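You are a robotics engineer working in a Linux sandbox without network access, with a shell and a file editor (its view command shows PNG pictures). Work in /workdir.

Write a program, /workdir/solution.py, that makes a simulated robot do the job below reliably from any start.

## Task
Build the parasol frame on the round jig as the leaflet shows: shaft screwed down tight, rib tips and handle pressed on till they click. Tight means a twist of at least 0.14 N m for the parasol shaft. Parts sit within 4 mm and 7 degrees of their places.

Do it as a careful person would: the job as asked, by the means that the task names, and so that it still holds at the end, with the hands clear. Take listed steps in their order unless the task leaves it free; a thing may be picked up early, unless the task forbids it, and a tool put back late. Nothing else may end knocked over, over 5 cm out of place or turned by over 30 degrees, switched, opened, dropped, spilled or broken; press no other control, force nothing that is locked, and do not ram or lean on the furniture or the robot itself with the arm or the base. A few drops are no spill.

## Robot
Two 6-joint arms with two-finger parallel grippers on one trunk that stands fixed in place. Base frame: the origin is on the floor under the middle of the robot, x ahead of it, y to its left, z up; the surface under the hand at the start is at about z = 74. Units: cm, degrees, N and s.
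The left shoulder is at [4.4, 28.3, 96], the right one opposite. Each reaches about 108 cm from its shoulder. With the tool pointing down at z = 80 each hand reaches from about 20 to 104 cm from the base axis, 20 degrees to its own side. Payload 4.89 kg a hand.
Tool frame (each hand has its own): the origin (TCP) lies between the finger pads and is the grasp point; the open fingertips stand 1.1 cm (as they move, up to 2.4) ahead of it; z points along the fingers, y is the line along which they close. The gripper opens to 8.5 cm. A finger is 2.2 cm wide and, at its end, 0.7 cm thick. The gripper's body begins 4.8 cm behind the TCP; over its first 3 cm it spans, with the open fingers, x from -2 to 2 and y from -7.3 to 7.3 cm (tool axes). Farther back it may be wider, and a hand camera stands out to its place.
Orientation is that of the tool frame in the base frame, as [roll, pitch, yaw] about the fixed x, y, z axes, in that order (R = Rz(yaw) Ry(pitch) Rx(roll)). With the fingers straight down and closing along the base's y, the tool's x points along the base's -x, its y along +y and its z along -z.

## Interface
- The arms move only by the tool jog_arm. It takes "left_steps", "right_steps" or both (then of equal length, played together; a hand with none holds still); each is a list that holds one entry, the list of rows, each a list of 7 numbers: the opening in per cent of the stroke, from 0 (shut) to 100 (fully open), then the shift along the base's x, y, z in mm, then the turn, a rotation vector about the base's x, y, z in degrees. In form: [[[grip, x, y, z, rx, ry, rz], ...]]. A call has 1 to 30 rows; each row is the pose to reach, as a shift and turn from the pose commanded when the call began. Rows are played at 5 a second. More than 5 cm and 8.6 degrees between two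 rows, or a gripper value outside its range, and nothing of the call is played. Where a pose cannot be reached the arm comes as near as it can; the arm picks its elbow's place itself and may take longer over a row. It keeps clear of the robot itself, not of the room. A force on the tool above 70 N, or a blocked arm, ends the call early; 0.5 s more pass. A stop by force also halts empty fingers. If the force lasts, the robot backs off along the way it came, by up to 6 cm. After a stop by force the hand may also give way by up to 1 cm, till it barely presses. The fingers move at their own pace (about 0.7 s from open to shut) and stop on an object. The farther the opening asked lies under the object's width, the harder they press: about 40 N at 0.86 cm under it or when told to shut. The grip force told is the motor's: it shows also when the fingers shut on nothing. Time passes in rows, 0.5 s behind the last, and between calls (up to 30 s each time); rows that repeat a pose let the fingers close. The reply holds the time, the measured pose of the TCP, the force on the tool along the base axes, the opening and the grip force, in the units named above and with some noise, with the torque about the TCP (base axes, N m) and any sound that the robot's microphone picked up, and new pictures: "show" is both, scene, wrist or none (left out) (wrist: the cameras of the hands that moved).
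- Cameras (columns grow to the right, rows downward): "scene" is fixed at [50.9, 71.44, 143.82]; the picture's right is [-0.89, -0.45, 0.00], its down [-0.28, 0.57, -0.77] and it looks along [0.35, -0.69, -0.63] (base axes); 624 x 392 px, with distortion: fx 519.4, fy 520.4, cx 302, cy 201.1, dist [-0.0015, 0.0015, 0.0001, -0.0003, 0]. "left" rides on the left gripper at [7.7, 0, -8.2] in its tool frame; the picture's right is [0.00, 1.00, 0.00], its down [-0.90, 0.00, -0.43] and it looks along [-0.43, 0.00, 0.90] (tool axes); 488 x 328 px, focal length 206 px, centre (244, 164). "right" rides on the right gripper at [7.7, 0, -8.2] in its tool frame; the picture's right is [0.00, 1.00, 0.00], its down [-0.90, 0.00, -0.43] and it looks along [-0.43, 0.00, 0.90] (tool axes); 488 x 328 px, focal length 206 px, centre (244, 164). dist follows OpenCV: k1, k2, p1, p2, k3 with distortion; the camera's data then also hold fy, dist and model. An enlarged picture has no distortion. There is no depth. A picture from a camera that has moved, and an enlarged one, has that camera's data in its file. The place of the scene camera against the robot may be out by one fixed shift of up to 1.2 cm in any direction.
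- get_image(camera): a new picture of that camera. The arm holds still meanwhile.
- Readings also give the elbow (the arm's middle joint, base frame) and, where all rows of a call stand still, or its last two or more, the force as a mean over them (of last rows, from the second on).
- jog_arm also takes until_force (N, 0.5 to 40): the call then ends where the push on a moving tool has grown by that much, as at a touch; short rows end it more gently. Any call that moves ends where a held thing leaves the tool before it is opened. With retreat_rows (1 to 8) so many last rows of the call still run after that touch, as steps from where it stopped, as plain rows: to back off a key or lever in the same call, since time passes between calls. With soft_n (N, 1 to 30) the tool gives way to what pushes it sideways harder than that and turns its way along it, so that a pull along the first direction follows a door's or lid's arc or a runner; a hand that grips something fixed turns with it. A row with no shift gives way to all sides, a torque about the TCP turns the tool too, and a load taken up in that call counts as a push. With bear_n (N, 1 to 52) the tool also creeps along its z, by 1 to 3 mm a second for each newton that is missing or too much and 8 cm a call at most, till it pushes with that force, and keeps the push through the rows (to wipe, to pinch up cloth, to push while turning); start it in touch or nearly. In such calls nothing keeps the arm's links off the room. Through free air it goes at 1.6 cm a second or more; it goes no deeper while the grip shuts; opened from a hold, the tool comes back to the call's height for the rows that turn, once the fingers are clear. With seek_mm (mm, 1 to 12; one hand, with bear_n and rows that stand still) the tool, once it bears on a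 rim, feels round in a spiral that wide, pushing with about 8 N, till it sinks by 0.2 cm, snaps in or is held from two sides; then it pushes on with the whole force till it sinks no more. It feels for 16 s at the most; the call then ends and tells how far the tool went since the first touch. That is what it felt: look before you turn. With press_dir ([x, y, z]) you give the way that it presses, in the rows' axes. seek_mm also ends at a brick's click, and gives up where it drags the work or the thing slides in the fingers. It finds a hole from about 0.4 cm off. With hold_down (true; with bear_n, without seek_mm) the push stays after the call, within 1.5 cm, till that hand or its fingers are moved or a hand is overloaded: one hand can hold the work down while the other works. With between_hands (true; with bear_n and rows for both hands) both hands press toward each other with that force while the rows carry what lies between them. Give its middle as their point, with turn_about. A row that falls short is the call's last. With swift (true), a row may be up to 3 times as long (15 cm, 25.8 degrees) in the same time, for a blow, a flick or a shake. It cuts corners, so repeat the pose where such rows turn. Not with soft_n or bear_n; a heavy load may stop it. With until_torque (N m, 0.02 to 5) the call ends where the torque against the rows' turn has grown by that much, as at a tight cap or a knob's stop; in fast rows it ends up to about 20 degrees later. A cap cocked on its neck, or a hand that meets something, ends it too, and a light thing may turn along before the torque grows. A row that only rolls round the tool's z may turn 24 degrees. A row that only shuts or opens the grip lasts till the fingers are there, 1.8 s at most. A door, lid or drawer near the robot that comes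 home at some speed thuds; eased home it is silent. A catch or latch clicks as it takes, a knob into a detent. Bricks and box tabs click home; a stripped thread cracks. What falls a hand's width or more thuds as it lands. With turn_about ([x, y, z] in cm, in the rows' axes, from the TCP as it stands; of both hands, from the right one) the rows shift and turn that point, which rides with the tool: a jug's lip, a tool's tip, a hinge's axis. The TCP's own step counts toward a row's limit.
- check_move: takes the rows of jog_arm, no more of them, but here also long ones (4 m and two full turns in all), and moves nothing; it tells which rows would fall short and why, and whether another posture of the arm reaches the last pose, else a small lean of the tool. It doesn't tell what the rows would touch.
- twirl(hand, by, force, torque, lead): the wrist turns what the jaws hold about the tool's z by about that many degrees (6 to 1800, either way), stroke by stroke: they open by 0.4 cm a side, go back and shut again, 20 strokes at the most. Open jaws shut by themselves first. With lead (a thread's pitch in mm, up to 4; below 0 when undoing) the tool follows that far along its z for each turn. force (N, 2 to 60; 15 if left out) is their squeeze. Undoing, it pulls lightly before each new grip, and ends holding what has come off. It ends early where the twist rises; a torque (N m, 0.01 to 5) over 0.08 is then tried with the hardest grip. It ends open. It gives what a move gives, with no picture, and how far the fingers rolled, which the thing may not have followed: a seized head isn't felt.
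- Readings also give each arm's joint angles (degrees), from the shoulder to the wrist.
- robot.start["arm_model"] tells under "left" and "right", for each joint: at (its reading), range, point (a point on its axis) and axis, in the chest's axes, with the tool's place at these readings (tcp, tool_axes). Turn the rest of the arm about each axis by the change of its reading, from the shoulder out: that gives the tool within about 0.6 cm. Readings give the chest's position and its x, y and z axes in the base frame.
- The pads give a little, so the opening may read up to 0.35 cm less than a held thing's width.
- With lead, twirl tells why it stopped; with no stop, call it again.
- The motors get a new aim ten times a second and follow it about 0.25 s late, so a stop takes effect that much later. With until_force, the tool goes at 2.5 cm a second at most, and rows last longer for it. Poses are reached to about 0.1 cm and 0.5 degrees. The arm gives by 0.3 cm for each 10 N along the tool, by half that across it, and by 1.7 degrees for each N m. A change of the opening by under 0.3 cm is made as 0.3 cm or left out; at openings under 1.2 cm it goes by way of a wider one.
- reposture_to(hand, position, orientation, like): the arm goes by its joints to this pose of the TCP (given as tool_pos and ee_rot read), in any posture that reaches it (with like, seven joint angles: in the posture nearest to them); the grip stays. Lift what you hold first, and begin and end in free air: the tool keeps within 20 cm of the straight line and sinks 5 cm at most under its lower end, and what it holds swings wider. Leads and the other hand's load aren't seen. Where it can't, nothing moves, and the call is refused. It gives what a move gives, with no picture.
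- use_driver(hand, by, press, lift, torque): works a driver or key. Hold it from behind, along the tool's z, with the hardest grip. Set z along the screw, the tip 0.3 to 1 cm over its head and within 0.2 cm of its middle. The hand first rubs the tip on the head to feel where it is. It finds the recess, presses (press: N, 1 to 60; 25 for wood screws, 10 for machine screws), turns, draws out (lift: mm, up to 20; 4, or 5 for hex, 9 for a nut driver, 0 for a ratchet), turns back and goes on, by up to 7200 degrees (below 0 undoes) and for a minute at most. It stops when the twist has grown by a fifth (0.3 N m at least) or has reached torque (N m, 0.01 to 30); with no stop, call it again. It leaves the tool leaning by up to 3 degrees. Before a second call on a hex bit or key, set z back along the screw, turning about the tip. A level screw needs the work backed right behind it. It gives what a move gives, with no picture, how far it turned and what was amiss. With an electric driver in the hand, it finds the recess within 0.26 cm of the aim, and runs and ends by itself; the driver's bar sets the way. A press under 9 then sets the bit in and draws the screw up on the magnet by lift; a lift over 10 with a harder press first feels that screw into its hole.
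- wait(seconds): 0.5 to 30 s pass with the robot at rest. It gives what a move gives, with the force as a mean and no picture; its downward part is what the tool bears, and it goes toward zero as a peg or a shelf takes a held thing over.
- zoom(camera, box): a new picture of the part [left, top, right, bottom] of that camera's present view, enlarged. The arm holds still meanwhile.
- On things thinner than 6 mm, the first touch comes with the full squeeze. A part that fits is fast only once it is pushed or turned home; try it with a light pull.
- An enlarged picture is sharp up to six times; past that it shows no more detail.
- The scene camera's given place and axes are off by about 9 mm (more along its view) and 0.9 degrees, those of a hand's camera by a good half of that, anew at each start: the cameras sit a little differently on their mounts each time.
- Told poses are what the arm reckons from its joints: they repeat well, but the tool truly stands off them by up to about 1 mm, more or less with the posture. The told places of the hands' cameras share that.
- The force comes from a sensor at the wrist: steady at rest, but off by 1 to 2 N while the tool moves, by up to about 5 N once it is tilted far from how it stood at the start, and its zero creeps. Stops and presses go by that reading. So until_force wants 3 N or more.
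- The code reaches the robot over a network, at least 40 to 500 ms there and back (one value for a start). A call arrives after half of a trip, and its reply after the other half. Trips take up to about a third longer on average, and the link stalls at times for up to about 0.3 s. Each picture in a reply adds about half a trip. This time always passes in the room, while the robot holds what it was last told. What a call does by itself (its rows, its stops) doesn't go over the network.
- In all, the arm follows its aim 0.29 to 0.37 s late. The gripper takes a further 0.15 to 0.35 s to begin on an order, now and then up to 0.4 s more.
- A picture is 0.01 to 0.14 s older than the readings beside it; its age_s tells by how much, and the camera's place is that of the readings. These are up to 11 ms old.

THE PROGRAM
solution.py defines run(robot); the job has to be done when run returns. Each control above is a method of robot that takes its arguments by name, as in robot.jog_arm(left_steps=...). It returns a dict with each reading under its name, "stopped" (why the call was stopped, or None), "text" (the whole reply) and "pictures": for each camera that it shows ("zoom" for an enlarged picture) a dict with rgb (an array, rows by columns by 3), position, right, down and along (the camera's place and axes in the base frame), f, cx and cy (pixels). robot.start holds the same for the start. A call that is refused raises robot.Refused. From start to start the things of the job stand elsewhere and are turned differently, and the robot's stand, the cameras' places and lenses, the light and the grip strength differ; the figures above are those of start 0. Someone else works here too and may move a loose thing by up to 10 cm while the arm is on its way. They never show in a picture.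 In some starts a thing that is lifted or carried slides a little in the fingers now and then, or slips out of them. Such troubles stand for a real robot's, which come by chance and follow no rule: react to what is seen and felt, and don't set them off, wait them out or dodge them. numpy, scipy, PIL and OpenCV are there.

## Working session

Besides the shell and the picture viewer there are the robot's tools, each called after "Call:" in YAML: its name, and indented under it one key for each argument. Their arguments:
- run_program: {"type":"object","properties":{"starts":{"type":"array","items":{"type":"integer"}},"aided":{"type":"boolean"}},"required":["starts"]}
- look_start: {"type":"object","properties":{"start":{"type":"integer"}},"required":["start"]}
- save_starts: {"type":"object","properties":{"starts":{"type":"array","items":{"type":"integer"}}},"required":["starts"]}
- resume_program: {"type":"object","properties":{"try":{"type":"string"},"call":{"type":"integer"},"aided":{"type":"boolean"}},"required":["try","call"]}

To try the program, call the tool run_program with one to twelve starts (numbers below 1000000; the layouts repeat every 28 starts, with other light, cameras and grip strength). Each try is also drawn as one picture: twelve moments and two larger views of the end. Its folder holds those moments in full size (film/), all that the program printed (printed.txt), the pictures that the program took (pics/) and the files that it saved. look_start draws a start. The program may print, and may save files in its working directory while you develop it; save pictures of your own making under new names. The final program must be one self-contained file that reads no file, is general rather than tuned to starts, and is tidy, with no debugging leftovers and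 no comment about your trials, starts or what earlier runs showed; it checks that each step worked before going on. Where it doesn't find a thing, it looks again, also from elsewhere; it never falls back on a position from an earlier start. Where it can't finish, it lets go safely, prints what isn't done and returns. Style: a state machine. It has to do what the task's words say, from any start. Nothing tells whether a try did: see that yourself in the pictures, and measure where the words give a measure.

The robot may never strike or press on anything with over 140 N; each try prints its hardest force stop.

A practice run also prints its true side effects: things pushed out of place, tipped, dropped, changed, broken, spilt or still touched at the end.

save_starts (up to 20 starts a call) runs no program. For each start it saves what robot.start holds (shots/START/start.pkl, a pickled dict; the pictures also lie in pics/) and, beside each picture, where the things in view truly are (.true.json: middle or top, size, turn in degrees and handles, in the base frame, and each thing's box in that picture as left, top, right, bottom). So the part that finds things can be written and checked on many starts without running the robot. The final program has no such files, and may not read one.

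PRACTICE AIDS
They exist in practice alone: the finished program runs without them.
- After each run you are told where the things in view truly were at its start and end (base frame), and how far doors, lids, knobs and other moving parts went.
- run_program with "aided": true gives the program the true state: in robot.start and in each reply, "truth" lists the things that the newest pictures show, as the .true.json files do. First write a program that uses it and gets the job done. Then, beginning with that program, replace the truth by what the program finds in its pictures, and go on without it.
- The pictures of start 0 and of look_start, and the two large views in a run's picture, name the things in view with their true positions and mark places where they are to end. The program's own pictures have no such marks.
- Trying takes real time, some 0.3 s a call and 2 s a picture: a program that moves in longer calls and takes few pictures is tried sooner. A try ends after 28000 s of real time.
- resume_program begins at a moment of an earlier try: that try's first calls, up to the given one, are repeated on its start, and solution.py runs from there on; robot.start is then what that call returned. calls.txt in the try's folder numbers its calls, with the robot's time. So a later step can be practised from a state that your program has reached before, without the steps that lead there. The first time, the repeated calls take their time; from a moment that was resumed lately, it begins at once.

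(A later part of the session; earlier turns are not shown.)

```bash
cd /workdir && cat src/j_handling.py
```

```text
# ---------------------------------------------------------------- handling parts

HOVER_HEIGHT = 4.0
THREAD_LEAD = 0.11
SEATED_TWIST = 0.08
NEEDED_TWIST = 0.14
AIMED_TWIST = 0.28
FRAME_LIFT = 2.6
LEAFLET_SHIFT = 2.8
NUDGE = 3.0


@dataclass(eq=False)
class Seat:
    """Where a part belongs: at `offset` in the frame of the part in the `base` seat.

    It meets the base `entry` before it is home, and a light push brings it to within `short` of home.
    A part that clicks is then pushed with `push` at the most. One that catches is tried again at places that lie
    `spacing` apart, and turned either way in steps of `swivel`.
    """
    kind: Kind
    base: object = None
    offset: np.ndarray = None
    entry: float = 0.0
    short: float = 0.0
    push: float = 0.0
    spacing: float = 0.08
    swivel: float = 0.0
    part: Thing = None

    @property
    def pose(self):
        return self.base.part.pose @ self.offset

    @property
    def axis(self):
        return self.pose[:3, 2]

    @property
    def place(self):
        return Place(self.pose, (self.entry + 0.7) * self.axis, self)

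    def trial(self, attempt, round_number):
        """The pose to aim for at an attempt; each round of attempts goes farther aside."""
        aside = spiral(attempt and attempt + 6 * (round_number % 3), self.spacing)
        return self.pose @ frame(aside) @ turn(Z, self.swivel * ((attempt + 1) // 2) * (-1) ** attempt)

    def height(self, pose):
        return (origin(pose) - origin(self.pose)) @ self.axis

    def guides(self, pose):
        """Whether a part in this pose is in the seat, if only part of the way."""
        return norm(origin(inv(self.pose) @ pose)[:2]) < 0.7 and -0.35 < self.height(pose) < self.entry

    def holds(self, pose, clicked):
        """Whether a part in this pose is home."""
        allowed = 0.35 + self.short if not self.push else 0.35 if clicked else self.short / 2
        return self.guides(pose) and self.height(pose) < allowed and angle_between(pose[:3, 2], self.axis) < 7


def close_up(thing, centre, radius):
    """Some points of a thing, drawn in to within `radius` of a centre."""
    offsets = apply(thing.pose, thing.kind.points[::max(len(thing.kind.points) // 25, 1)]) - centre
    return centre + unit(offsets) * np.minimum(norm(offsets, axis=1, keepdims=True), radius)


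def spiral(count, spacing):
    """The count-th of evenly spread points round the origin of the x-y plane."""
    return origin(turn(Z, 137.5 * count) @ shift(spacing * np.sqrt(count)))


def reach_in(arm, target):
    if arm.line(target, step=0.45, until_force=2 * TOUCH):
        raise Trouble(f"the {arm.side} hand met something before it was in place")
    arm.settle(target)


def take(arm, part, grasp, target):
    """Grips a part with the tool at `target`. Close above a surface, the fingers go down to it first."""
    width = grasp.station.width
    pads = balls(moved(target, hand_solids(width)[:2]))
    gap = gaps(arm.cell.scenery(part), pads[:, :3] - 0.45 * Z, pads[:, 3]).min() + 0.45
    if gap < 0.42:
        reach_in(arm, shift(z=0.45 - gap) @ target)
        arm.line(shift(z=-0.4 - gap) @ target, step=0.07, until_force=TOUCH)
        growth = fingertip(width) - fingertip(width + PLAY)
        if growth > 0.05:
            arm.line(arm.pose @ shift(z=-growth))
    else:
        reach_in(arm, target)
    arm.grip(width - grasp.station.squeeze)
    if not (arm.gripping and -0.5 < arm.width - width < 0.25):
        found = arm.width
        arm.grip(width + PLAY)
        raise Trouble(f"the fingers closed to {found:.2f} cm on the {part.kind.name}, which is {width} cm wide")
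    offset, rotation = difference(inv(arm.pose) @ target, frame())
    arm.load, arm.station = part, grasp.station
    arm.hold = frame(offset * [1, 0, 1]) @ turn(Y, rotation[1]) @ inv(grasp.pose)


def check_hold(arm):
    if not arm.gripping:
        raise Trouble(f"the {arm.load.kind.name} has left the fingers")


def same_hold(hold, other):
    return within(inv(hold), inv(other), 1.2, 7)


def draw_out(arm, way):
    stopped = arm.line(frame(way) @ arm.pose, step=0.5, until_force=5 * TOUCH)
    check_hold(arm)
    if stopped:
        name = arm.load.kind.name
        let_go(arm)
        raise Trouble(f"the {name} does not come free")


def let_go(arm):
    """Opens the fingers and draws them back."""
    arm.load = arm.offer = None
    arm.grip(max(arm.width, arm.station.width) + PLAY)
    arm.line(arm.pose @ shift(z=-APPROACH), step=0.9)


def measure_hold(arm, views, marks=(), trust=0.04):
    """Finds how the part sits in the fingers and how the marks stand. A hold that has not changed gains by `trust`."""
    part, pivot = arm.load, arm.pose @ shift(z=1.5)

    def fit(pose, slack=SLID, credit=0.0, others=()):
        guesses = [Guess(part.kind, pose, slack, pivot, arm.cell.scenery(part))]
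        guesses += [Guess(mark.kind, mark.pose, mark.kind.wobble, mark.pose, arm.cell.scenery(mark)) for mark in others]
        refine(guesses, views, 0.5, drift=0.1)
        return guesses[0].rating + credit - angle_between(pose[:3, 2], part.pose[:3, 2]) / 2500, guesses

    fits = [fit(part.pose, HELD_FAST, trust, marks), fit(part.pose, SLID, 0, marks)]
    poses = [part.pose @ about(part.kind.middle, turn(X, angle)) @ lookalike
             for angle in (0, 180) for lookalike in (frame(), *part.kind.lookalikes)]
    if fits[1][1][0].support < 0.7:
        poses += [pivot @ shift(x, 0, z) @ turn(Y, pitch) @ inv(pivot) @ part.pose
                  for x, z in ((0, 0), (-0.9, 0), (0.9, 0), (0, 0.9)) for pitch in (-45, -32, -20, -10, 0, 10, 20, 32, 45)]
        poses += [part.pose @ shift(z=-sag) for sag in np.arange(0.8, part.kind.radius, 0.8)]
    fits.append(fit(max(map(fit, poses), key=itemgetter(0))[1][0].pose, SLID, -0.03, marks))
    held, *guesses = max(fits, key=itemgetter(0))[1]
    if held.support < 0.42:
        raise Trouble(f"the {part.kind.name} is not seen in the fingers")
    arm.hold = inv(arm.pose) @ part.kind.spun_like(held.pose, part.pose)
    for mark, guess in zip(marks, guesses):
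        if mark.kind is not JIG and guess.support > 0.4:
            mark.pose = guess.pose
    part.pose = arm.pose @ arm.hold


def inspect_hold(arm):
    """Looks at the held part with both hand cameras, to find how it sits in the fingers."""
    part = arm.load
    check_hold(arm)
    points = close_up(part, part.middle, 10)
    points = np.vstack([points, points - 2 * Z])
    own = arm.picture(points)
    avoid = [unit(part.middle - origin(own.pose)), arm.pose[:3, 0], arm.pose[:3, 2]]
    measure_hold(arm, [own, arm.other.watch(points, arm.cell.scenery(part) + arm.solids, avoid)])


def feel_in(arm, seat, target):
    """Leads the held part into its seat, for which the tool is at `target`; tells whether it went in."""
    for height in sorted({max(seat.entry - 1.5, 0), 0.8 * (seat.entry > 4), 0}, reverse=True):
        if arm.line(frame((height - 0.3) * seat.axis) @ target, step=0.12, until_force=TOUCH + 1):
            break
    check_hold(arm)
    return seat.height(arm.load.pose) < max(seat.short + 0.35, min(seat.entry / 3, 0.8))


def press_home(arm, seat):
    """Pushes the held part on, a little at a time, till it has clicked and bears on its seat."""
    start, rest = arm.pose, arm.force
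    push = depth = 0.0
    while push < (3 * TOUCH if arm.cell.clicks else seat.push) and depth < seat.short + 0.9:
        if arm.line(frame(-(depth + 0.15) * seat.axis) @ start):
            break
        push, depth = (arm.force - rest) @ seat.axis, (origin(start) - origin(arm.pose)) @ seat.axis
    for _ in range(3):
        if (push := (arm.force - rest) @ seat.axis) > TOUCH:
            arm.line(frame(0.018 * push * seat.axis) @ arm.pose)


def back_off(arm):
    """Draws the hand a little away from whatever it is close to."""
    solids = arm.cell.obstacles(arm)
    if arm.room(arm.joints[None], solids)[0] > 0.6:
        return
    back = -arm.pose[:3, 2]
    poses = frame(np.multiply.outer([1, 2, 3], unit(np.array([back, back + Z, Z])))) @ arm.pose
    joints = inverse(arm.sign, poses)
    rooms = [arm.room(way, solids).sum() if np.isfinite(way).all() else -np.inf for way in joints.swapaxes(0, 1)]
    arm.line(poses[-1, np.argmax(rooms)], step=0.45, until_force=3 * TOUCH)


def plan_shove(arm, thing, point, way, distance):
    """The cost and the first and last tool pose of the best stroke that slides a thing along a way.

    The fingertips start just before a point of the thing, with their lowest corner at its height.
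    """
    tips = apply(ATTITUDES, corners((-1.1, 1.1), (-0.9, 0.9), [0]))
    offsets = tips[..., 2].min(1, keepdims=True) * Z + ((tips @ way).max(1, keepdims=True) + 0.7) * way
    tools = frame(point - offsets) @ ATTITUDES @ shift(z=-fingertip(0))
    poses = [tools @ shift(z=-APPROACH)] + [frame(share * (distance + 0.7) * way) @ tools for share in (0, 0.5, 1)]
    joints = inverse(arm.sign, np.array(poses))
    costs = strain(joints).max(0) + np.abs(lean(tools) - 30) / 20 + np.abs(tools[:, :3, 1] @ way) - tools[:, :3, 2] @ way
    order = np.argsort(costs)[:min(np.isfinite(costs).sum(), 600)]
    solids = arm.cell.scenery(thing) + arm.other.parked
    for postures, more in zip(joints, (thing.solids, thing.solids, [], [])):
        if len(order):
            order = order[arm.clearance(postures[order], solids + more, 0) > 0.1]
    for i in order[:10]:
        lengths = np.arange(0, 2, 0.1)
        touching = arm.clearance(inverse(arm.sign, frame(np.outer(lengths, way)) @ tools[i]), thing.solids, 0) < 0
        last = frame((lengths[touching.argmax()] + distance) * way) @ tools[i]
        if touching.any() and strain(inverse(arm.sign, last)) < 6:
            return costs[i], tools[i], last
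    return np.inf, None, None


def shove(cell, thing, strokes, distance, force):
    """Slides a thing with shut fingers, by the first of the strokes (point, way) that a hand can make, if any."""
    for point, way in strokes:
        plans = [(*plan_shove(arm, thing, point, way, distance), arm) for arm in cell.arms]
        cost, first, last, arm = min(plans, key=itemgetter(0))
        if np.isfinite(cost):
            arm.other.park()
            arm.opening = 0
            arm.travel(first @ shift(z=-APPROACH))
            reach_in(arm, first)
            arm.line(last, step=0.25, until_force=force)
            arm.line(first)
            arm.line(first @ shift(z=-APPROACH))
            thing.pose = frame(distance * way) @ thing.pose
            return True
    return False


def push_back(cell, leaflet):
    """Slides the leaflet backward, with the fingertips low on its middle."""
    strokes = [(apply(leaflet.pose @ SHEET, [0, 0, height]), leaflet.pose[:3, 0]) for height in (2, 5.5)]
    return shove(cell, leaflet, strokes, LEAFLET_SHIFT, 4 * TOUCH)


def push_free(cell, part):
    """Slides a part a little toward where there is more room to take it."""
    body, solids, rated = carried(part.kind, part.pose), cell.scenery(part), []
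    bottom = apply(part.pose, part.kind.points)[:, 2].min()
    for way, (*centre, radius) in zip(ring(1, 0, 60), cell.random.choice(body[body[:, 3] > 0], 60)):
        path = body[:, :3] + 0.3 * Z + np.multiply.outer([0.5, 1], NUDGE * way)[:, None]
        blocked, goal = -gaps(solids, path, body[:, 3], cap=0).min(), part.middle + NUDGE * way
        room = gaps(solids, goal + np.outer([4, 8], Z), 0, cap=8).sum()
        point = np.append((centre - radius * way)[:2], max(bottom + 0.17, centre[2] - 0.5))
        if goal[0] > cell.table[0][0] + 4:
            rated.append((8 * blocked + 2 * way[0] - room + norm(centre - part.middle) / 4, point, way))
    return shove(cell, part, [stroke for _, *stroke in sorted(rated, key=itemgetter(0))], NUDGE, 1.5 * TOUCH)


def begin_stroke(cell, shaft, station, least, span, lift=0.0):
    """Puts an open hand round a station of the shaft where it can turn it farthest clockwise, up to `span`.

    Returns the arm and the tool poses of that stroke.
    """
    angles, best = np.arange(360, -360, -6), (-np.inf, None, None)
    for arm, tilt in itertools.product(cell.arms, range(-70, 71, 10)):
        grasp = grasp_pose(station, tilt)
        body = balls(moved(grasp, hand_solids(station.width)[4:]))
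        if gaps(SHAFT.solids, body[:, :3], body[:, 3]).min() < 0.7:
            continue
        tools = shaft.pose @ turn(Z, angles) @ grasp
        joints = inverse(arm.sign, np.stack([tools, tools @ shift(z=-APPROACH), shift(z=lift) @ tools]))
        costs = strain(joints).max(0)
        good = costs < 5
        if good.any():
            good[good] = arm.clearance(joints[:2, good], cell.scenery(shaft), station.width + 2 * PLAY).min(0) > 0.3
        good[1:] &= np.abs(np.diff(joints[0], axis=0)).max(1) < 14
        for first in np.flatnonzero(good):
            count = np.argmin(np.r_[good[first:first + span // 6 + 1], False])
            merit = 50 * count / span - costs[first:first + count].mean() - abs(tilt) / 60
            if 6 * count > least and merit > best[0]:
                best = merit, arm, tools[first:first + count]
    if best[1] is None:
        raise Trouble("no hand has room to turn the shaft")
    _, arm, tools = best
    arm.other.park()
    arm.opening, arm.station = station.width + 2 * PLAY, station
    arm.travel(tools[0] @ shift(z=-APPROACH))
    reach_in(arm, tools[0])
    return arm, tools


def twist_felt(arm, shaft):
    """The torque on the tool about the shaft's axis in N m, as the mean of a few readings."""
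    torques = []
    for _ in range(3):
        arm.cell.call("wait", seconds=0.5)
        torques.append(arm.reading("moment") + np.cross(origin(arm.pose) - origin(shaft.pose), arm.force) / 100)
    return np.mean(torques, 0) @ shaft.pose[:3, 2]


def ease_off(arm, shaft):
    """Opens the fingers round the shaft; returns the twist that this takes off it."""
    loaded = twist_felt(arm, shaft)
    arm.grip(arm.station.width + 2 * PLAY)
    return loaded - twist_felt(arm, shaft)


def run_down(cell, shaft):
    """Screws the shaft down by its rod, which slips in the fingers before the thread can come to harm."""
    arm, tools = begin_stroke(cell, shaft, SHAFT.stations[-1], 30, 200)
    turns, firm_strokes = (len(tools) - 1) / 60, 0
    for _ in range(int(10 / turns)):
        arm.grip(0)
        arm.play(frame(np.outer(np.linspace(0, -THREAD_LEAD * turns, len(tools)), Z)) @ tools)
        firm_strokes += ease_off(arm, shaft) > SEATED_TWIST
        if firm_strokes == 2:
            return let_go(arm)
        arm.play(tools[::-1])
    raise Trouble("the shaft turns without seating")


def tighten(cell, shaft):
    """Turns the shaft on by its nut, in small steps; returns the twist that it took."""
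    arm, tools = begin_stroke(cell, shaft, Station(shift(z=2.8), 2.0), 30, 60)
    tools = about(origin(shaft.pose), turn(shaft.pose[:3, 2], -np.arange(0, 6 * len(tools) - 5, 3))) @ tools[0]
    for _ in range(5):
        rest = twist_felt(arm, shaft)
        arm.grip(0)
        for step in range(1, len(tools)):
            arm.jog([tools[step]] * 3, tools[step - 1])
            if twist_felt(arm, shaft) - rest > AIMED_TWIST:
                break
        felt = ease_off(arm, shaft)
        if felt > (NEEDED_TWIST + AIMED_TWIST) / 2:
            break
        arm.play(tools[step::-1])
    let_go(arm)
    return felt


def turn_frame(cell, shaft, things):
    """Lifts the frame by its shaft and sets it back one fork farther clockwise; the poses of `things` turn along."""
    arm, tools = begin_stroke(cell, shaft, Station(shift(z=9.2), 1.0), 60, 60, FRAME_LIFT)
    up = shift(z=FRAME_LIFT)
    arm.grip(0)
    arm.line(up @ tools[0], step=0.3)
    arm.play(up @ tools.repeat(2, axis=0))
    for thing in things:
        thing.pose = about(things[0].middle, turn(Z, -60)) @ thing.pose
    for attempt in range(15):
        target = frame(spiral(attempt, 0.08)) @ tools[-1]
        arm.settle(up @ target)
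        arm.line(shift(z=-0.3) @ target, step=0.12, until_force=TOUCH + 2)
        if origin(arm.pose)[2] < origin(target)[2] + 0.7:
            return let_go(arm)
    raise Trouble("the frame does not go back into the jig")
```

```bash
cd /workdir && diff -r src bak/src_08 && echo same && cat tools/snap.py tmp/b1.py tools/tr && ls runs/023_start24 runs/023_start16 | head -40
```

```text
same
"""kinematic job from a logged state"""
exec(open('/workdir/tools/kin.py').read().split("if __name__")[0])
def from_snap(run,call=1e9):
    D=pickle.load(open(f'/workdir/runs/{run}/log.pkl','rb')); S=D['snaps'][max(k for k in D['snaps'] if k<=call) if call else min(D['snaps'])]
    job=Job(Fake(0)); c=job.cell; c.things=[Thing(KINDS[n],np.array(p)) for n,p in S['things']]; job.tight=S['tight']; job.roomy=True
    for s,i in zip([job.jig]+[s for st in job.steps for s in st],S['seats']): s.part=None if i is None else c.things[i]
    globals()['table_corners']=lambda v,l:tuple(np.array(S['table'])); furnish(c,None,S['table'][0][2]); return job
exec(open('/workdir/tools/snap.py').read())
ims=[]
for run in('023_start16','023_start17'):
    job=from_snap(run); c=job.cell; p=job.loose[0]; print(run,p.kind.name,p.middle,job.jig.part.middle); ims.append(top(c,p))
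    def cost():
        s=[Place(p.pose,owner=p)]; P=Planner(c,p.kind,s,[],s); L=P.first_leg
        return L and (round(P.cost,1),L.arm.side,lean(L.start.pose@L.grasp.pose).round(),heading((L.start.pose@L.grasp.pose)[:3,2]).round(),inverse(L.arm.sign,L.start.pose@L.grasp.pose).round())
    print('all',cost()); T=list(c.things)
    for t in T:
        if t is not p and norm(t.middle-p.middle)<35:
            c.things=[x for x in T if x is not t]; r=cost()
            if r: print('  without',t.kind.name,t.middle,r)
    c.things=[p]; print('  alone',cost()); c.things=T
mont(ims,'/workdir/tmp/m.png',2,1.5)
#!/bin/bash
# tr RUN from to : trace lines between call numbers
python3 - "$@" <<'P'
import sys,re,glob
run,a,b=sys.argv[1],int(sys.argv[2]),int(sys.argv[3]); n=0; mode=sys.argv[4] if len(sys.argv)>4 else ''
for l in open(glob.glob(f'/workdir/runs/{run}/trace.txt')[0]):
    m=re.match(r'     (\d+) ',l) or re.match(r'[A-Z_]+ call (\d+)',l)
    if m: n=int(m.group(1))
    if a<=n<=b:
        if 's' in mode and (l.startswith('     ') or l.startswith('PLAN') or 'fit jig' in l): continue
        if 'm' not in mode: l=re.sub(r' M \[.*?\]','',l)
        l=re.sub(r'  +',' ',l.rstrip()).replace(',','').replace('0.','.') if 0 else re.sub(r'(?<![\d])0\.','.',re.sub(r'  +',' ',l.rstrip()).replace(',',''))
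        print(l[:150])
P
runs/023_start16:
calls.txt
film
film.png
img0.bin
img1.bin
log.pkl
pics
printed.txt
solution.py
trace.txt

runs/023_start24:
calls.txt
film
film.png
img0.bin
img1.bin
img2.bin
log.pkl
pics
printed.txt
solution.py
trace.txt
```

```bash
cd /workdir && for s in 15 20 24 25 21; do echo "== $s"; cat runs/023_start$s/printed.txt | head -40; done
```

```text
== 15
INSERT: the rib does not go in
PICK: the rib has left the fingers
INSERT: the right arm stopped on its way: stopped in row 3 (right hand): the held thing left the tool; the commanded pose is now the measured one
INSERT: the right arm stopped on its way: stopped in row 5 (right hand): the held thing left the tool; the commanded pose is now the measured one
INSERT: the right arm stopped on its way: stopped in row 1 (right hand): the held thing left the tool; the commanded pose is now the measured one
INSERT: the right arm stopped on its way: stopped in row 3 (right hand): the held thing left the tool; the commanded pose is now the measured one
The parasol frame is built.
t 2983.5 calls 1213 cpu 217 MB 324
== 20
PICK: the rib has left the fingers
The parasol frame is built.
t 2303.4 calls 916 cpu 166 MB 327
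== 24
PICK: the rib has left the fingers
PICK: the rib has left the fingers
PICK: the rib has left the fingers
The parasol frame is built.
t 3350.4 calls 1272 cpu 249 MB 328
== 25
PICK: the rib has left the fingers
PICK: the rib tip is not where it was seen
The parasol frame is built.
t 2348.9 calls 963 cpu 173 MB 326
== 21
The parasol frame is built.
t 2349.5 calls 806 cpu 157 MB 277
```

```bash
cd /workdir && grep -n -B14 -A3 "has left the fingers" runs/023_start24/trace.txt | cut -c1-190 | sed 's/  */ /g' | head -90
```

```text
290- 194 zoom left pic 65
291- 195 zoom right pic 66
292- fit rib sup 0.87 seen 1.79 d [ 0.1 -0.07 -0.07 0.37 -0.15 0.11]
293-PLAN call 195 t 579.8
294- leg left rib w 0.4 c 0 lean 10.0 10.0 [73.03 23.44 75.36] [87.1 -2.19 77.72]
295-PICK call 195 t 579.8
296- 196 r 21 [42.0, -30.06, 105.94] F [0.3, 0.4, 0.4] M [-0.04, 0.05, 0.0] w 1.27 0.0 
297- 197 l 14 [87.34, 14.77, 92.67] F [0.5, 0.1, -1.1] M [-0.03, 0.0, -0.05] w 1.44 0.1 
298- 198 l 13 [78.8, 23.88, 81.89] F [-0.6, -0.8, -0.3] M [0.11, -0.09, -0.01] w 1.44 0.0 
299- 199 zoom left pic 67
300- fit rib sup 0.93 seen 0.78 d [ 0.12 -0. -0. 0.01 0. -0.09]
301- 200 l 12 uf [78.17, 23.81, 77.76] F [-1.3, -0.2, 0.4] M [0.04, -0.2, 0.02] w 1.44 0.1 
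302- 201 l 3 [78.17, 23.81, 77.76] F [-1.1, -0.1, -0.1] M [0.03, -0.15, 0.01] w 0.41 37.8 
303- 202 l 9 uf [78.14, 23.82, 81.15] F [-0.8, -0.2, -0.7] M [0.02, -0.11, -0.01] w 0.0 34.3 stopped in row 7 (left hand): the held thing left the tool; the comman
304: !! the rib has left the fingers
305-RECOVER call 202 t 601.7
306- 203 l 3 [78.14, 23.82, 81.18] F [-1.0, -0.1, -0.9] M [0.01, -0.12, -0.01] w 1.01 0.1 
307- 204 l 9 uf [78.13, 23.81, 84.16] F [-0.9, -0.5, -0.5] M [0.08, -0.12, -0.03] w 1.01 0.1 
--
350- 246 zoom right pic 91
351- 247 r 13 [75.09, -33.12, 93.72] F [-2.2, 1.3, -0.2] M [-0.09, -0.17, 0.06] w 1.27 0.1 
352- 248 get_image right pic 92
353- 249 zoom right pic 93
354-PLAN call 249 t 696.1
355- leg left rib w 0.4 c 0 lean 10.0 10.0 [73.02 23.43 75.37] [87.1 -2.19 77.72]
356-PICK call 249 t 696.1
357- 250 r 26 [41.97, -30.02, 105.95] F [0.6, 0.0, -0.2] M [-0.01, 0.09, 0.01] w 1.27 0.1 
358- 251 l 17 [78.74, 23.88, 81.86] F [-1.2, -0.1, -0.3] M [0.04, -0.16, 0.01] w 1.27 0.1 
359- 252 zoom left pic 94
360- fit rib sup 0.94 seen 0.78 d [ 0.06 -0.05 -0. -0. 0. -0.12]
361- 253 l 12 uf [78.16, 23.71, 77.81] F [-0.6, 0.0, 0.2] M [0.01, -0.08, 0.03] w 1.27 0.0 
362- 254 l 3 [78.16, 23.71, 77.82] F [-0.6, -0.6, -0.1] M [0.09, -0.09, 0.01] w 0.41 37.6 
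363- 255 l 9 uf [78.14, 23.72, 81.26] F [-1.1, -0.2, -0.4] M [0.05, -0.13, -0.01] w 0.0 34.1 stopped in row 9 (left hand): the held thing left the tool; the comman
364: !! the rib has left the fingers
365-RECOVER call 255 t 730.6
366- 256 l 3 [78.15, 23.72, 81.28] F [-1.0, -0.1, -0.6] M [0.03, -0.11, 0.0] w 1.01 0.1 
367- 257 l 9 uf [78.15, 23.74, 84.3] F [-0.8, -0.5, -0.6] M [0.07, -0.11, -0.01] w 1.01 0.1 
--
405- 294 zoom right pic 118
406- 295 r 21 [85.4, -42.5, 100.95] F [0.0, 0.8, -0.1] M [-0.11, 0.04, -0.03] w 1.27 0.0 
407- 296 get_image right pic 119
408- 297 zoom right pic 120
409-PLAN call 297 t 809.0
410- leg left rib w 0.4 c 0 lean 10.0 10.0 [72.81 26.54 75.3 ] [87.1 -2.19 77.72]
411-PICK call 297 t 809.0
412- 298 r 23 [41.99, -30.02, 106.02] F [0.4, 0.3, 0.3] M [-0.04, 0.07, -0.02] w 1.27 0.0 
413- 299 l 17 [78.56, 26.94, 81.87] F [-1.0, 0.1, 0.1] M [-0.01, -0.15, 0.04] w 1.27 0.1 
414- 300 zoom left pic 121
415- fit rib sup 0.95 seen 0.78 d [ 0.07 -0.11 -0. -0.01 0.01 0.31]
416- 301 l 12 uf [77.91, 26.8, 77.66] F [-0.8, -0.1, 0.1] M [0.03, -0.12, 0.02] w 1.27 0.0 
417- 302 l 3 [77.91, 26.81, 77.66] F [-0.7, -0.2, -0.2] M [0.03, -0.11, 0.02] w 0.41 37.1 
418- 303 l 9 uf [77.94, 26.82, 81.23] F [-1.2, -0.4, -0.2] M [0.06, -0.17, -0.01] w 0.0 33.8 stopped in row 8 (left hand): the held thing left the tool; the comman
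419: !! the rib has left the fingers
420-RECOVER call 303 t 843.6
421- 304 l 3 [77.95, 26.83, 81.25] F [-1.0, -0.3, -0.1] M [0.05, -0.14, -0.01] w 1.01 0.0 
422- 305 l 9 uf [77.95, 26.84, 84.24] F [-1.2, -0.1, -0.8] M [0.01, -0.14, 0.0] w 1.01 0.1 
```

```bash
cd /workdir && cat src/g_motion.py
```

```text
# ---------------------------------------------------------------- moving the arms

TOUCH = 4.0
TRAVEL_MARGIN = 2.2
ARM_MARGIN = 3.0
PASSING_MARGIN = 0.8
VIEW_DIRECTIONS = (turn(Z, np.arange(0, 360, 15)) @ turn(Y, 180 - np.array([6, 20, 33, 46, 58, 70, 82]))[:, None]).reshape(-1, 4, 4)
VIEW_ROLLS = turn(Z, np.arange(0, 360, 30))
ATTITUDES = (VIEW_DIRECTIONS[:, None] @ VIEW_ROLLS).reshape(-1, 4, 4)


class Roadmap:
    """Finds an arm's way to a goal posture. Between postures the joints turn evenly, `margin` clear of all known things."""

    def __init__(self, arm, goal, margin):
        self.arm, self.margin, self.solids, self.random = arm, margin, arm.cell.obstacles(arm), arm.cell.random
        self.ends = np.array([arm.joints, goal])

    def scatter(self, pose, spread, count):
        """Random poses round a pose."""
        turns = Rotation.from_rotvec(self.random.normal(0, 2.5 * spread, (count, 3)), True).as_matrix()
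        return frame(self.random.normal(origin(pose), spread, (count, 3)), turns @ pose[:3, :3])

    def detours(self):
        """Postures above, behind, beside and between the ends."""
        sign, home, random = self.arm.sign, self.arm.home, self.random
        poses = [home]
        for end in forward(sign, self.ends)[0]:
            homeward = unit((origin(home) - origin(end)) * [1, 1, 0])
            poses += [frame(up * Z + back * homeward) @ end for up in (0, 2.5, 5, 9, 15, 24) for back in (0, 5, 12, 24)][1:]
            poses += [end @ shift(z=-5), end @ shift(z=-12), *self.scatter(shift(z=6) @ end, 4.7, 30)]
        between = forward(sign, np.linspace(*self.ends, 100))[0]
        postures = inverse(sign, np.vstack([poses, frame(random.normal([0, 0, 5], [8, 8, 5], (100, 3))) @ between]))
        postures = postures[np.isfinite(postures[:, 0])]
        a, b = random.choice(postures, (2, 100))
        return np.vstack([postures, a + (b - a) * (0.7 * random.random((100, 1)) + 0.3 * random.random(a.shape))])

    def hazard(self, joints):
        """How bad it would be to lose a held part in each posture: the higher it is, the farther it may bounce."""
        arm = self.arm
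        if arm.load is None:
            return np.zeros(joints.shape[:-1])
        (front, _, level), (_, left, _) = arm.cell.table
        x, y, z = np.moveaxis(apply(forward(arm.sign, joints)[0] @ arm.hold, arm.load.kind.middle), -1, 0)
        height, inland = np.maximum(z - level, 0), np.maximum(np.minimum(x - front, left - y), -2)
        return height / 8 + 12 * np.exp(-inland / (1 + 0.4 * height))

    def toll(self, first, last):
        return 12 + swing(first, last) * (1 + self.hazard(np.linspace(first, last, 12)).mean(0))

    def snag(self, first, last):
        """The posture between two others that lacks the most room, if any does. Near cramped ends, less will do."""
        path = np.linspace(first, last, int(swing(first, last) / 1.3) + 5)
        room, gain = self.arm.room(path, self.solids), self.margin * swing(first, path) / 30
        lack = np.minimum(np.minimum(room[0] + gain, room[-1] + gain[::-1]) - 0.15, self.margin) - room
        return path[lack.argmax()] if lack.max() > 0 else None

    def search(self):
        """The postures of a cheap free way, or None. Only the stretches of the cheapest way so far are checked."""
        if self.arm.room(self.ends, self.solids)[1] < -0.3:
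            return None
        detours = self.detours()
        nodes = np.vstack([self.ends, detours[self.arm.room(detours, self.solids) > self.margin]])
        lengths, hazards = swing(nodes[:, None], nodes), self.hazard(nodes)
        costs = 12 + lengths * (1 + (hazards[:, None] + hazards) / 2)
        checked = np.zeros(costs.shape, bool)
        while checked.sum() < 400:
            before, way = dijkstra(costs, indices=0, return_predecessors=True)[1], [1]
            if before[1] < 0:
                break
            while way[0] != 0:
                way.insert(0, before[way[0]])
            unchecked = [edge for edge in zip(way, way[1:]) if not checked[edge]]
            if not unchecked:
                return nodes[way]
            for i, j in unchecked:
                checked[i, j] = True
                if (snag := self.snag(nodes[i], nodes[j])) is None:
                    costs[i, j] = self.toll(nodes[i], nodes[j])
                else:
                    away = swing(nodes, snag)
                    passing = np.sqrt(np.abs(away[:, None] + away - lengths) * lengths / 2)
                    costs *= 1 + 0.12 * np.exp(-passing / 6) * ~checked
                    costs[i, j] = 0
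        return None

    def ease(self, way):
        """Shifts the corners of a way, a little at a time, to where it costs less and a long load has room to spare."""
        sign = self.arm.sign
        self.margin += self.arm.load.kind.radius / 10
        for spread, i in itertools.product(np.geomspace(3, 0.8, 8), range(1, len(way) - 1)):
            trials = np.vstack([way[i], inverse(sign, self.scatter(forward(sign, way[i])[0], spread, 40))])
            tolls = self.toll(way[i - 1], trials) + self.toll(trials, way[i + 1])
            for trial in trials[np.argsort(tolls)[:(tolls < tolls[0]).sum():3]]:
                if (self.arm.room(trial[None], self.solids)[0] > self.margin
                        and self.snag(way[i - 1], trial) is None and self.snag(trial, way[i + 1]) is None):
                    way[i] = trial
                    break
        return way


class Arm:
    """One arm with its gripper; `load` is the thing it holds and `hold` that thing's pose in the tool frame.

    While the other arm works it waits at `home`, or at the pose `offer` if it holds its load out to be taken.
    """

    def __init__(self, cell, side):
        self.cell, self.side, self.sign = cell, side, 1 if side == "right" else -1
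        self.opening = min(self.width, STROKE)
        self.load = self.hold = self.station = self.offer = None
        self.home = shift(42, -30 * self.sign, 106) @ DOWN
        self.lens = Lens()
        self.first_view = View(cell.readings["pictures"][side], self.lens, self.solids)
        self.camera = inv(self.pose) @ self.first_view.told

    def reading(self, name):
        return np.array(self.cell.readings[f"{self.side}_{name}"], float)

    @property
    def pose(self):
        return frame(self.reading("tool_pos"), Rotation.from_euler("xyz", self.reading("ee_rot"), True).as_matrix())

    @property
    def joints(self):
        return np.delete(self.reading("joint angles"), 2)

    @property
    def width(self):
        return float(self.reading("gripper_width"))

    @property
    def force(self):
        return self.reading("wrist_force")

    @property
    def gripping(self):
        return self.width > self.opening + 0.1 and self.reading("grip_force") > 5

    @property
    def other(self):
        return self.cell.left if self is self.cell.right else self.cell.right

    @property
    def solids(self):
        return moved(self.pose, hand_solids(self.width)) + [capsule(*link) for link in forward(self.sign, self.joints)[1]]

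    @property
    def waiting(self):
        return self.home if self.offer is None else self.offer

    @property
    def margin(self):
        return ARM_MARGIN if self.offer is None else PASSING_MARGIN

    @property
    def parked(self):
        """The room that the arm takes up while it waits."""
        links = forward(self.sign, inverse(self.sign, self.waiting))[1]
        hand = hand_solids(STROKE if self.offer is None else self.width)
        return grown(moved(self.waiting, hand) + [capsule(*link) for link in links], self.margin)

    def clearance(self, joints, solids, width, cargo=None):
        """Smallest distance of arm, hand and cargo (balls in the tool frame) from the solids, for each posture."""
        pose, links = forward(self.sign, joints)
        hand = hand_balls(round(width, 1))
        hand = hand if cargo is None else np.vstack([hand, cargo])
        centres = [apply(pose, hand[:, :3])] + [np.linspace(a, b, 7, axis=-2) for a, b, _ in links]
        radii = np.concatenate([hand[:, 3]] + [np.full(7, radius + 1) for *_, radius in links])
        return gaps(solids, np.concatenate(centres, -2), radii).min(-1)

    def room(self, joints, solids):
        if self.load is None:
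            return self.clearance(joints, solids, self.opening)
        return self.clearance(joints, solids, self.width, carried(self.load.kind, self.hold))

    def jog(self, poses, start=None, **options):
        """Plays poses as rows; returns why the call stopped early, or None."""
        offsets, turns = difference(np.asarray(poses), self.pose if start is None else start)
        rows = np.column_stack([np.full(len(offsets), 100 * self.opening / STROKE), 10 * offsets, turns])
        return self.cell.call("jog_arm", **{f"{self.side}_steps": [rows.tolist()]}, **options)["stopped"]

    def grip(self, opening):
        self.opening = float(np.clip(opening, 0, STROKE))
        self.jog([self.pose] * 3)

    def line(self, target, step=1.5, rest=2, **options):
        """Goes straight to a pose at `step` cm a row, and stays there for `rest` rows."""
        start = self.pose
        offset, rotation = difference(target, start)
        count = int(np.clip(np.ceil(max(norm(offset) / step, norm(rotation) / 6)), 1, 30 - rest))
        shares = np.minimum(np.arange(1, count + rest + 1) / count, 1)
        return self.jog([about(origin(start), twist(share * np.r_[offset, rotation])) @ start for share in shares],
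                        **options)

    def settle(self, target):
        """Takes out what is left of the distance to a pose in free air."""
        for _ in range(3):
            offset, rotation = difference(target, self.pose)
            if norm(offset) < 0.08 and norm(rotation) < 0.5:
                return
            self.line(target)

    def play(self, poses):
        """Goes through any number of poses, a row for each, and comes to rest at the last.

        A held part may have slid in the fingers, so the arm feels for a touch and draws the part back from it.
        """
        poses = np.array([self.pose, *poses, poses[-1], poses[-1]])
        guard = {"until_force": 2 * TOUCH} if self.load else {}
        for first in range(1, len(poses), 30):
            if stopped := self.jog(poses[first:first + 30], poses[first - 1], **guard):
                if self.load and self.gripping:
                    offsets, turns = difference(poses, self.pose)
                    reached = (norm(offsets, axis=1) + norm(turns, axis=1) / 2).argmin()
                    self.line(poses[max(reached - 1, 0)], step=0.5)
                raise Trouble(f"the {self.side} arm stopped on its way: {stopped}")

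    def sweep(self, goal):
        """Turns the joints evenly to a posture, easing in and out."""
        path = np.linspace(self.joints, goal, 120)
        poses = forward(self.sign, path)[0]
        offsets, turns = difference(poses[1:], poses[:-1])
        effort = np.maximum.reduce([norm(offsets, axis=1) / 4.2, norm(turns, axis=1) / 7.5,
                                    np.abs(np.diff(path, axis=0)).max(1) / 9 + 1e-6])
        effort = np.r_[0, np.cumsum(effort)]
        speeds = np.r_[0.4, np.ones(int(np.ceil(effort[-1]))), 0.6, 0.25]
        shares = np.interp(np.cumsum(speeds) / speeds.sum() * effort[-1], effort, np.linspace(0, 1, 120))
        self.play(forward(self.sign, path[0] + np.outer(shares, goal - path[0]))[0])

    def route(self, goal):
        """Postures that lead to a goal posture, with as much room round them as can be had; None if there are none."""
        for share in (1, 0.5, 0.25):
            roadmap = Roadmap(self, goal, TRAVEL_MARGIN * share)
            if ways := [way for _ in range(3 if self.load else 1) if (way := roadmap.search()) is not None]:
                way = min(ways, key=lambda way: roadmap.toll(way[:-1], way[1:]).sum())
                return (roadmap.ease(way) if self.load else way)[1:]
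        return None

    def follow(self, way):
        for posture in way:
            if np.abs(posture - self.joints).max() > 0.5:
                self.sweep(posture)

    def way_to(self, target):
        goal = inverse(self.sign, target)
        return self.route(goal) if np.isfinite(goal[0]) else None

    def travel(self, target):
        if (way := self.way_to(target)) is None:
            self.cell.mishaps.append(target)
            raise Trouble(f"the {self.side} arm has no free way to {origin(target).round()}")
        self.follow(way)

    def park(self):
        """Goes to the waiting pose; if the other arm is in the way, that goes first."""
        if not within(self.pose, self.waiting, 0.5, 2):
            if self.way_to(self.waiting) is None:
                self.other.travel(self.other.waiting)
            self.travel(self.waiting)

    def picture(self, points=None):
        """A new view from where the hand is, enlarged to show just the points if any are given."""
        if points is None:
            return View(self.cell.call("get_image", camera=self.side)["pictures"][self.side], self.lens, self.solids + self.other.solids)
        first = self.first_view
        size = np.array(first.raw.shape[1::-1])
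        pixels = np.clip(first.pixels(apply(first.told @ inv(self.pose @ self.camera), points)), 0, size)
        half = size / 2 * np.clip(((np.ptp(pixels, axis=0) * 1.2 + 24) / size).max(), 1 / 6, 1)
        middle = np.clip((pixels.min(0) + pixels.max(0)) / 2, half, size - half)
        box = np.rint([*(middle - half), *(middle + half)]).astype(int).tolist()
        picture = self.cell.call("zoom", camera=self.side, box=box)["pictures"]["zoom"]
        return View(picture, self.lens, self.solids + self.other.solids)

    def face(self, target, distances, wish, aim=(-14, 0, 0)):
        """Brings the camera to where it faces a point; `wish` gives the cost of camera poses [place, roll].

        The camera is turned by `aim` from there, so that the point shows clear of the fingers.
        """
        places = np.concatenate([frame(target) @ VIEW_DIRECTIONS @ shift(z=-distance) for distance in distances])
        cameras = places[:, None] @ VIEW_ROLLS @ twist(np.r_[0.0, 0, 0, aim])
        tools = cameras @ inv(self.camera)
        joints = inverse(self.sign, tools)
        costs = wish(cameras) + strain(joints) / 3 + np.nan_to_num(swing(self.joints, joints)) / 90
        order = np.argsort(costs, axis=None)[:min(np.isfinite(costs).sum(), 2400)]
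        solids, failures = self.cell.obstacles(self), 0
        for batch in np.array_split(order, 40):
            clear = batch[self.room(joints.reshape(-1, 6)[batch], solids) > TRAVEL_MARGIN] if len(batch) else []
            if len(clear) and failures < 3:
                way = self.route(joints.reshape(-1, 6)[clear[0]])
                if way is not None:
                    return self.follow(way)
                failures += 1
        raise Trouble(f"the {self.side} camera finds no place to look from")

    def watch(self, points, solids, avoid):
        """An enlarged view of points from a new place, where the solids hide few of them and not along what to avoid."""
        def wish(cameras):
            rays = origin(cameras[:, :1]) - points.mean(0)
            covered = hidden(solids, origin(cameras[:, :1]), points + 0.3 * unit(rays)).mean(1, keepdims=True)
            return (7 * covered + 2.5 * ((unit(rays) @ np.transpose(avoid)) ** 2).sum(-1) + norm(rays, axis=-1) / 25
                    + 1.2 * (norm(origin(cameras) - origin(self.pose @ self.camera), axis=-1) < 11))

        self.face(points.mean(0), (22, 29, 38, 50), wish)
        return self.picture(points)


class Cell:
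    """The robot with its latest readings, and what is known of the things round it."""

    def __init__(self, robot):
        self.robot, self.readings = robot, dict(robot.start)
        self.left, self.right = self.arms = Arm(self, "left"), Arm(self, "right")
        self.table, self.furniture, self.things = None, [], []
        self.clicks, self.mishaps = 0, []
        self.random = np.random.default_rng(0)

    def call(self, control, **arguments):
        reply = getattr(self.robot, control)(**arguments)
        self.readings.update(reply)
        self.clicks += any(sound in str(reply.get("heard")) for sound in ("snap", "click"))
        for arm in self.arms:
            if arm.load:
                arm.load.pose = arm.pose @ arm.hold
        return reply

    @property
    def holder(self):
        return next((arm for arm in self.arms if arm.load and arm.offer is None), None)

    def scenery(self, *without):
        return self.furniture + [solid for thing in self.things if thing not in without for solid in thing.solids]

    def obstacles(self, arm, *without):
        return self.scenery(arm.load, *without) + grown(arm.other.solids, arm.other.margin)
```

Call:
look_start:
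  start: 16

```text
t: 0.0
left_tool_pos: [67.14, 26.91, 105.37]
left_ee_rot: [-180.0, 0.0, 180.0]
left_wrist_force: [0.0, 0.0, 0.0]
left_moment: [0.0, 0.0, 0.0]
left_gripper_width: 8.53
left_grip_force: 0.0
left_joint angles: [1.6, 17.7, 0.0, 82.5, 100.2, 90.0, 1.6]
left_elbow: [18.88, 40.91, 136.5]
right_tool_pos: [57.97, -36.89, 103.69]
right_ee_rot: [-179.8, 0.2, -179.9]
right_wrist_force: [0.0, 0.0, 0.0]
right_moment: [0.0, 0.0, 0.0]
right_gripper_width: 8.53
right_grip_force: 0.1
right_joint angles: [-9.2, 3.6, 0.0, 102.0, 105.8, 90.2, -9.2]
right_elbow: [8.7, -41.7, 138.4]
chest position: [-0.01, -0.02, 96.0]
chest axes: [[1.0, 0.0, 0.0], [0.0, 1.0, 0.0], [0.0, 0.0, 1.0]]
pictures: runs/024_start16/pics/000_scene.png, runs/024_start16/pics/000_right.png, runs/024_start16/pics/000_left.png
```

```bash
cd /workdir && cat runs/023_start16/printed.txt runs/023_start17/printed.txt; cat tools/kin.py; ls shots
```

```text
NUDGE: no hand reaches the keeper disc
NUDGE: no hand reaches the keeper disc
NUDGE: no hand reaches the keeper disc
NUDGE: no hand reaches the keeper disc
NUDGE: no hand reaches the keeper disc
NUDGE: no hand reaches the keeper disc
NUDGE: no hand reaches the keeper disc
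NUDGE: no hand reaches the keeper disc
Not done: keeper disc, shaft, runner, handle, rib tip, rib tip, rib tip, rib tip, rib tip, rib tip, tightening the shaft
t 1601.0 calls 581 cpu 227 MB 432
INSERT: the crown does not go in
INSERT: the crown does not go in
PICK: the runner is not where it was seen
PICK: the left arm has no free way to [ 42.  30. 106.]
INSERT: the right arm stopped on its way: stopped in row 3 (right hand): the held thing left the tool; the commanded pose is now the measured one
NUDGE: no hand reaches the rib tip
PICK: the rib tip is not where it was seen
NUDGE: no hand reaches the rib tip
NUDGE: no hand reaches the rib tip
NUDGE: no hand reaches the rib tip
NUDGE: no hand reaches the rib tip
NUDGE: no hand reaches the rib tip
NUDGE: no hand reaches the rib tip
Not done: rib tip
t 3464.6 calls 1399 cpu 381 MB 415
"""kinematic dry run of planning + routes"""
exec(open('/workdir/dev/off.py').read())
LAY=pickle.load(open('/workdir/tmp/lay.pkl','rb'))
class Fake:
    class Refused(Exception): pass
    def __init__(s,n):
        s.start=pickle.load(open(f'/workdir/shots/{n}/start.pkl','rb')); s.r=dict(s.start); s.calls=0
    def jog_arm(s,**a):
        s.calls+=1
        for side,sg in(('left',-1),('right',1)):
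            if side+'_steps' in a:
                rows=np.array(a[side+'_steps'][0]); assert len(rows)<=30
                P0=frame(s.r[side+'_tool_pos'],Rotation.from_euler('xyz',s.r[side+'_ee_rot'],True).as_matrix()); prev=P0
                for row in rows:
                    P=about(origin(P0),twist(np.r_[row[1:4]/10,row[4:]]))@P0
                    d,r=difference(P,prev); prev=P
                    if norm(d)>5 or norm(r)>8.6: raise s.Refused(f'step {norm(d)} {norm(r)}')
                    q=inverse(sg,P); s.top=max(getattr(s,'top',0),P[2,3])
                    if not np.isfinite(q[0]): print('   UNREACH',side,six(P)); break
                else:
                    s.r[side+'_tool_pos']=origin(P); s.r[side+'_ee_rot']=Rotation.from_matrix(P[:3,:3]).as_euler('xyz',True); s.r[side+'_joint angles']=np.insert(q,2,0)
                s.r[side+'_gripper_width']=rows[-1,0]*.085; s.r['t']+=len(rows)/5+1
        return dict(s.r,stopped=None)

Arm.picture=lambda s,p=None:type('V',(),dict(pose=s.pose@s.camera))
Arm.gripping=property(lambda s:bool(s.load))
def match(k,p,*a,**kw): return Guess(k,p,RESTING,support=1)
def measure_hold(*a,**k): pass
def refine(gs,*a,**k):
    for g in gs: g.support=1
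def take(arm,part,grasp,target):
    arm.line(target); arm.grip(grasp.station.width); arm.load,arm.station,arm.hold=part,grasp.station,inv(grasp.pose)
def feel_in(arm,seat,target): arm.line(target); arm.cell.clicks=1; return True
def press_home(*a): pass
def survey(*a): return []
def run_down(c,s): arm,t=begin_stroke(c,s,SHAFT.stations[-1],30,200); arm.play(t); let_go(arm)
def tighten(c,s): arm,t=begin_stroke(c,s,Station(shift(z=2.8),2.0),30,60); arm.play(t); let_go(arm); return 1
def _sd(self):
    arm,_,_,end=self.leg; arm.other.park(); arm.travel(frame(end.way_out)@end.pose@inv(arm.hold)); arm.line(end.pose@inv(arm.hold)); let_go(arm); return State.PLAN
Job.set_down=_sd; Job.orient=lambda s:State.MAKE_ROOM
SETBACKS_PER_PART=2
def setup(n,move=(0,0)):
    rb=Fake(n%28); job=Job(rb); c=job.cell
    c.things=[Thing(KINDS[k],shift(*move)@p) for k,p in LAY[n]]; jig=job.jig.part=next(t for t in c.things if t.kind is JIG)
    x,y,z=origin(jig.pose); globals()['table_corners']=lambda v,l:(np.array([x-21,y-60,z]),np.array([x+37.5,y+60,z])); furnish(c,None,z)
    return job
def dry(job,only=None,name=''):
    c=job.cell; out=[]; t0=time.time(); jig=job.jig.part
    def plan():
        while only and job.empty_seats and job.empty_seats[0].kind.name not in only:
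            s=job.empty_seats[0]; p=job.loose[0]; p.pose=s.pose; s.part=p; job.tight=True
        return Job.plan(job)
    def pick():
        arm,g,start,end=job.leg; K=start.owner.kind
        to="%.0f"%heading(apply(end.pose,K.middle)-jig.middle) if isinstance(end.owner,Seat) else 'pass' if end.owner else 'table'
        out.append(f'{K.name[-4:]}:{arm.side[0]}{[i for i,s in enumerate(K.stations) if s is g.station][0]} {lean(start.pose@g.pose):.0f}>{lean(end.pose@g.pose):.0f} e{inverse(arm.sign,end.pose@g.pose)[2]:.0f} {to}')
        return Job.pick(job)
    job.turn=lambda:(Job.turn(job),out.append("TURN"))[0]
    job.plan,job.pick=plan,pick; job.run()
    print(f'== {name} jig {origin(jig.pose)[:2].round()} t={c.readings["t"]:.0f} cpu={time.time()-t0:.0f}',' | '.join(out),flush=True)
def top(c,hl=None,ctr=None,span=50,S=8):
    im=np.full((span*S,span*S,3),235,'u1'); ctr=hl.middle if ctr is None else ctr
    px=lambda P:np.rint(np.stack([ctr[1]-P[:,1],ctr[0]-P[:,0]],1)*S+span*S/2).astype('i4')
    So=[(vertices(s),t is hl) for t in c.things for s in t.solids]
    for V,h in sorted(So,key=lambda v:v[0][:,2].max()+100*v[1]):
        z=np.clip((V[:,2].max()-74)/12,0,1); cv2.fillConvexPoly(im,cv2.convexHull(px(V)),(0,0,255) if h else (int(220-100*z),int(220-220*z),int(200-200*z)))
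    return im
if __name__=='__main__':
    for a in sys.argv[2:]:
        n,*mv=map(int,a.split(',')); dry(setup(n,mv or (0,0)),None if sys.argv[1]=='all' else sys.argv[1].split(','),a)
0
1
10
11
12
13
2
3
4
5
6
7
8
9
```

View /workdir/runs/024_start16/pics/000_scene.png

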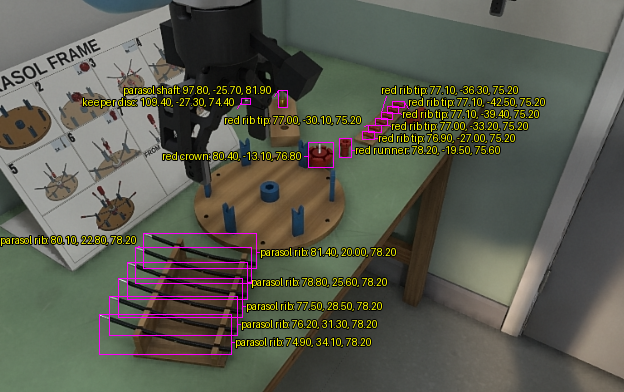

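```bash
cd /workdir && cat tools/sf.py; grep -n "pic " runs/023_start16/trace.txt | sed -n 1,30p | cut -c1-80
```

```text
# sf.py cols scale RUN "idx" [RUN "idx" ...] : logged views with their final fits
exec(open('/workdir/dev/off.py').read())
ims=[]
for run,idx in zip(sys.argv[3::2],sys.argv[4::2]):
    D,V=load(run); L=D['log']
    for i in map(int,idx.split()):
        f=L[i].get('fits') or L[min(i+1,len(L)-1)].get('fits') or [[]]
        ims.append(show(V[i],[Thing(KINDS[n],p) for n,p in f[-1 if L[i]['tag']!='pick' else 0]],2,label=f'{run[-2:]}/{i} {V[i].tag} {V[i].side}'))
mont(ims,'/workdir/tmp/m.png',int(sys.argv[1]),float(sys.argv[2])/2)
3:     2 get_image left pic 0
5:     4 get_image right pic 1
8:     7 zoom left pic 2
10:     9 zoom left pic 3
15:     14 zoom left pic 4
19:     18 zoom left pic 5
21:     20 zoom left pic 6
24:     23 zoom left pic 7
27:     26 zoom left pic 8
30:     29 zoom right pic 9
32:     31 zoom right pic 10
34:     33 zoom right pic 11
37:     36 zoom right pic 12
39:     38 zoom right pic 13
42:     41 zoom right pic 14
44:     43 zoom right pic 15
48:     46 get_image left pic 16
49:     47 zoom left pic 17
53:     51 get_image left pic 18
54:     52 zoom left pic 19
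57:     55 get_image left pic 20
58:     56 zoom left pic 21
61:     59 get_image left pic 22
62:     60 zoom left pic 23
66:     64 get_image right pic 24
67:     65 zoom right pic 25
71:     69 get_image right pic 26
72:     70 zoom right pic 27
74:     72 get_image right pic 28
75:     73 zoom right pic 29
```

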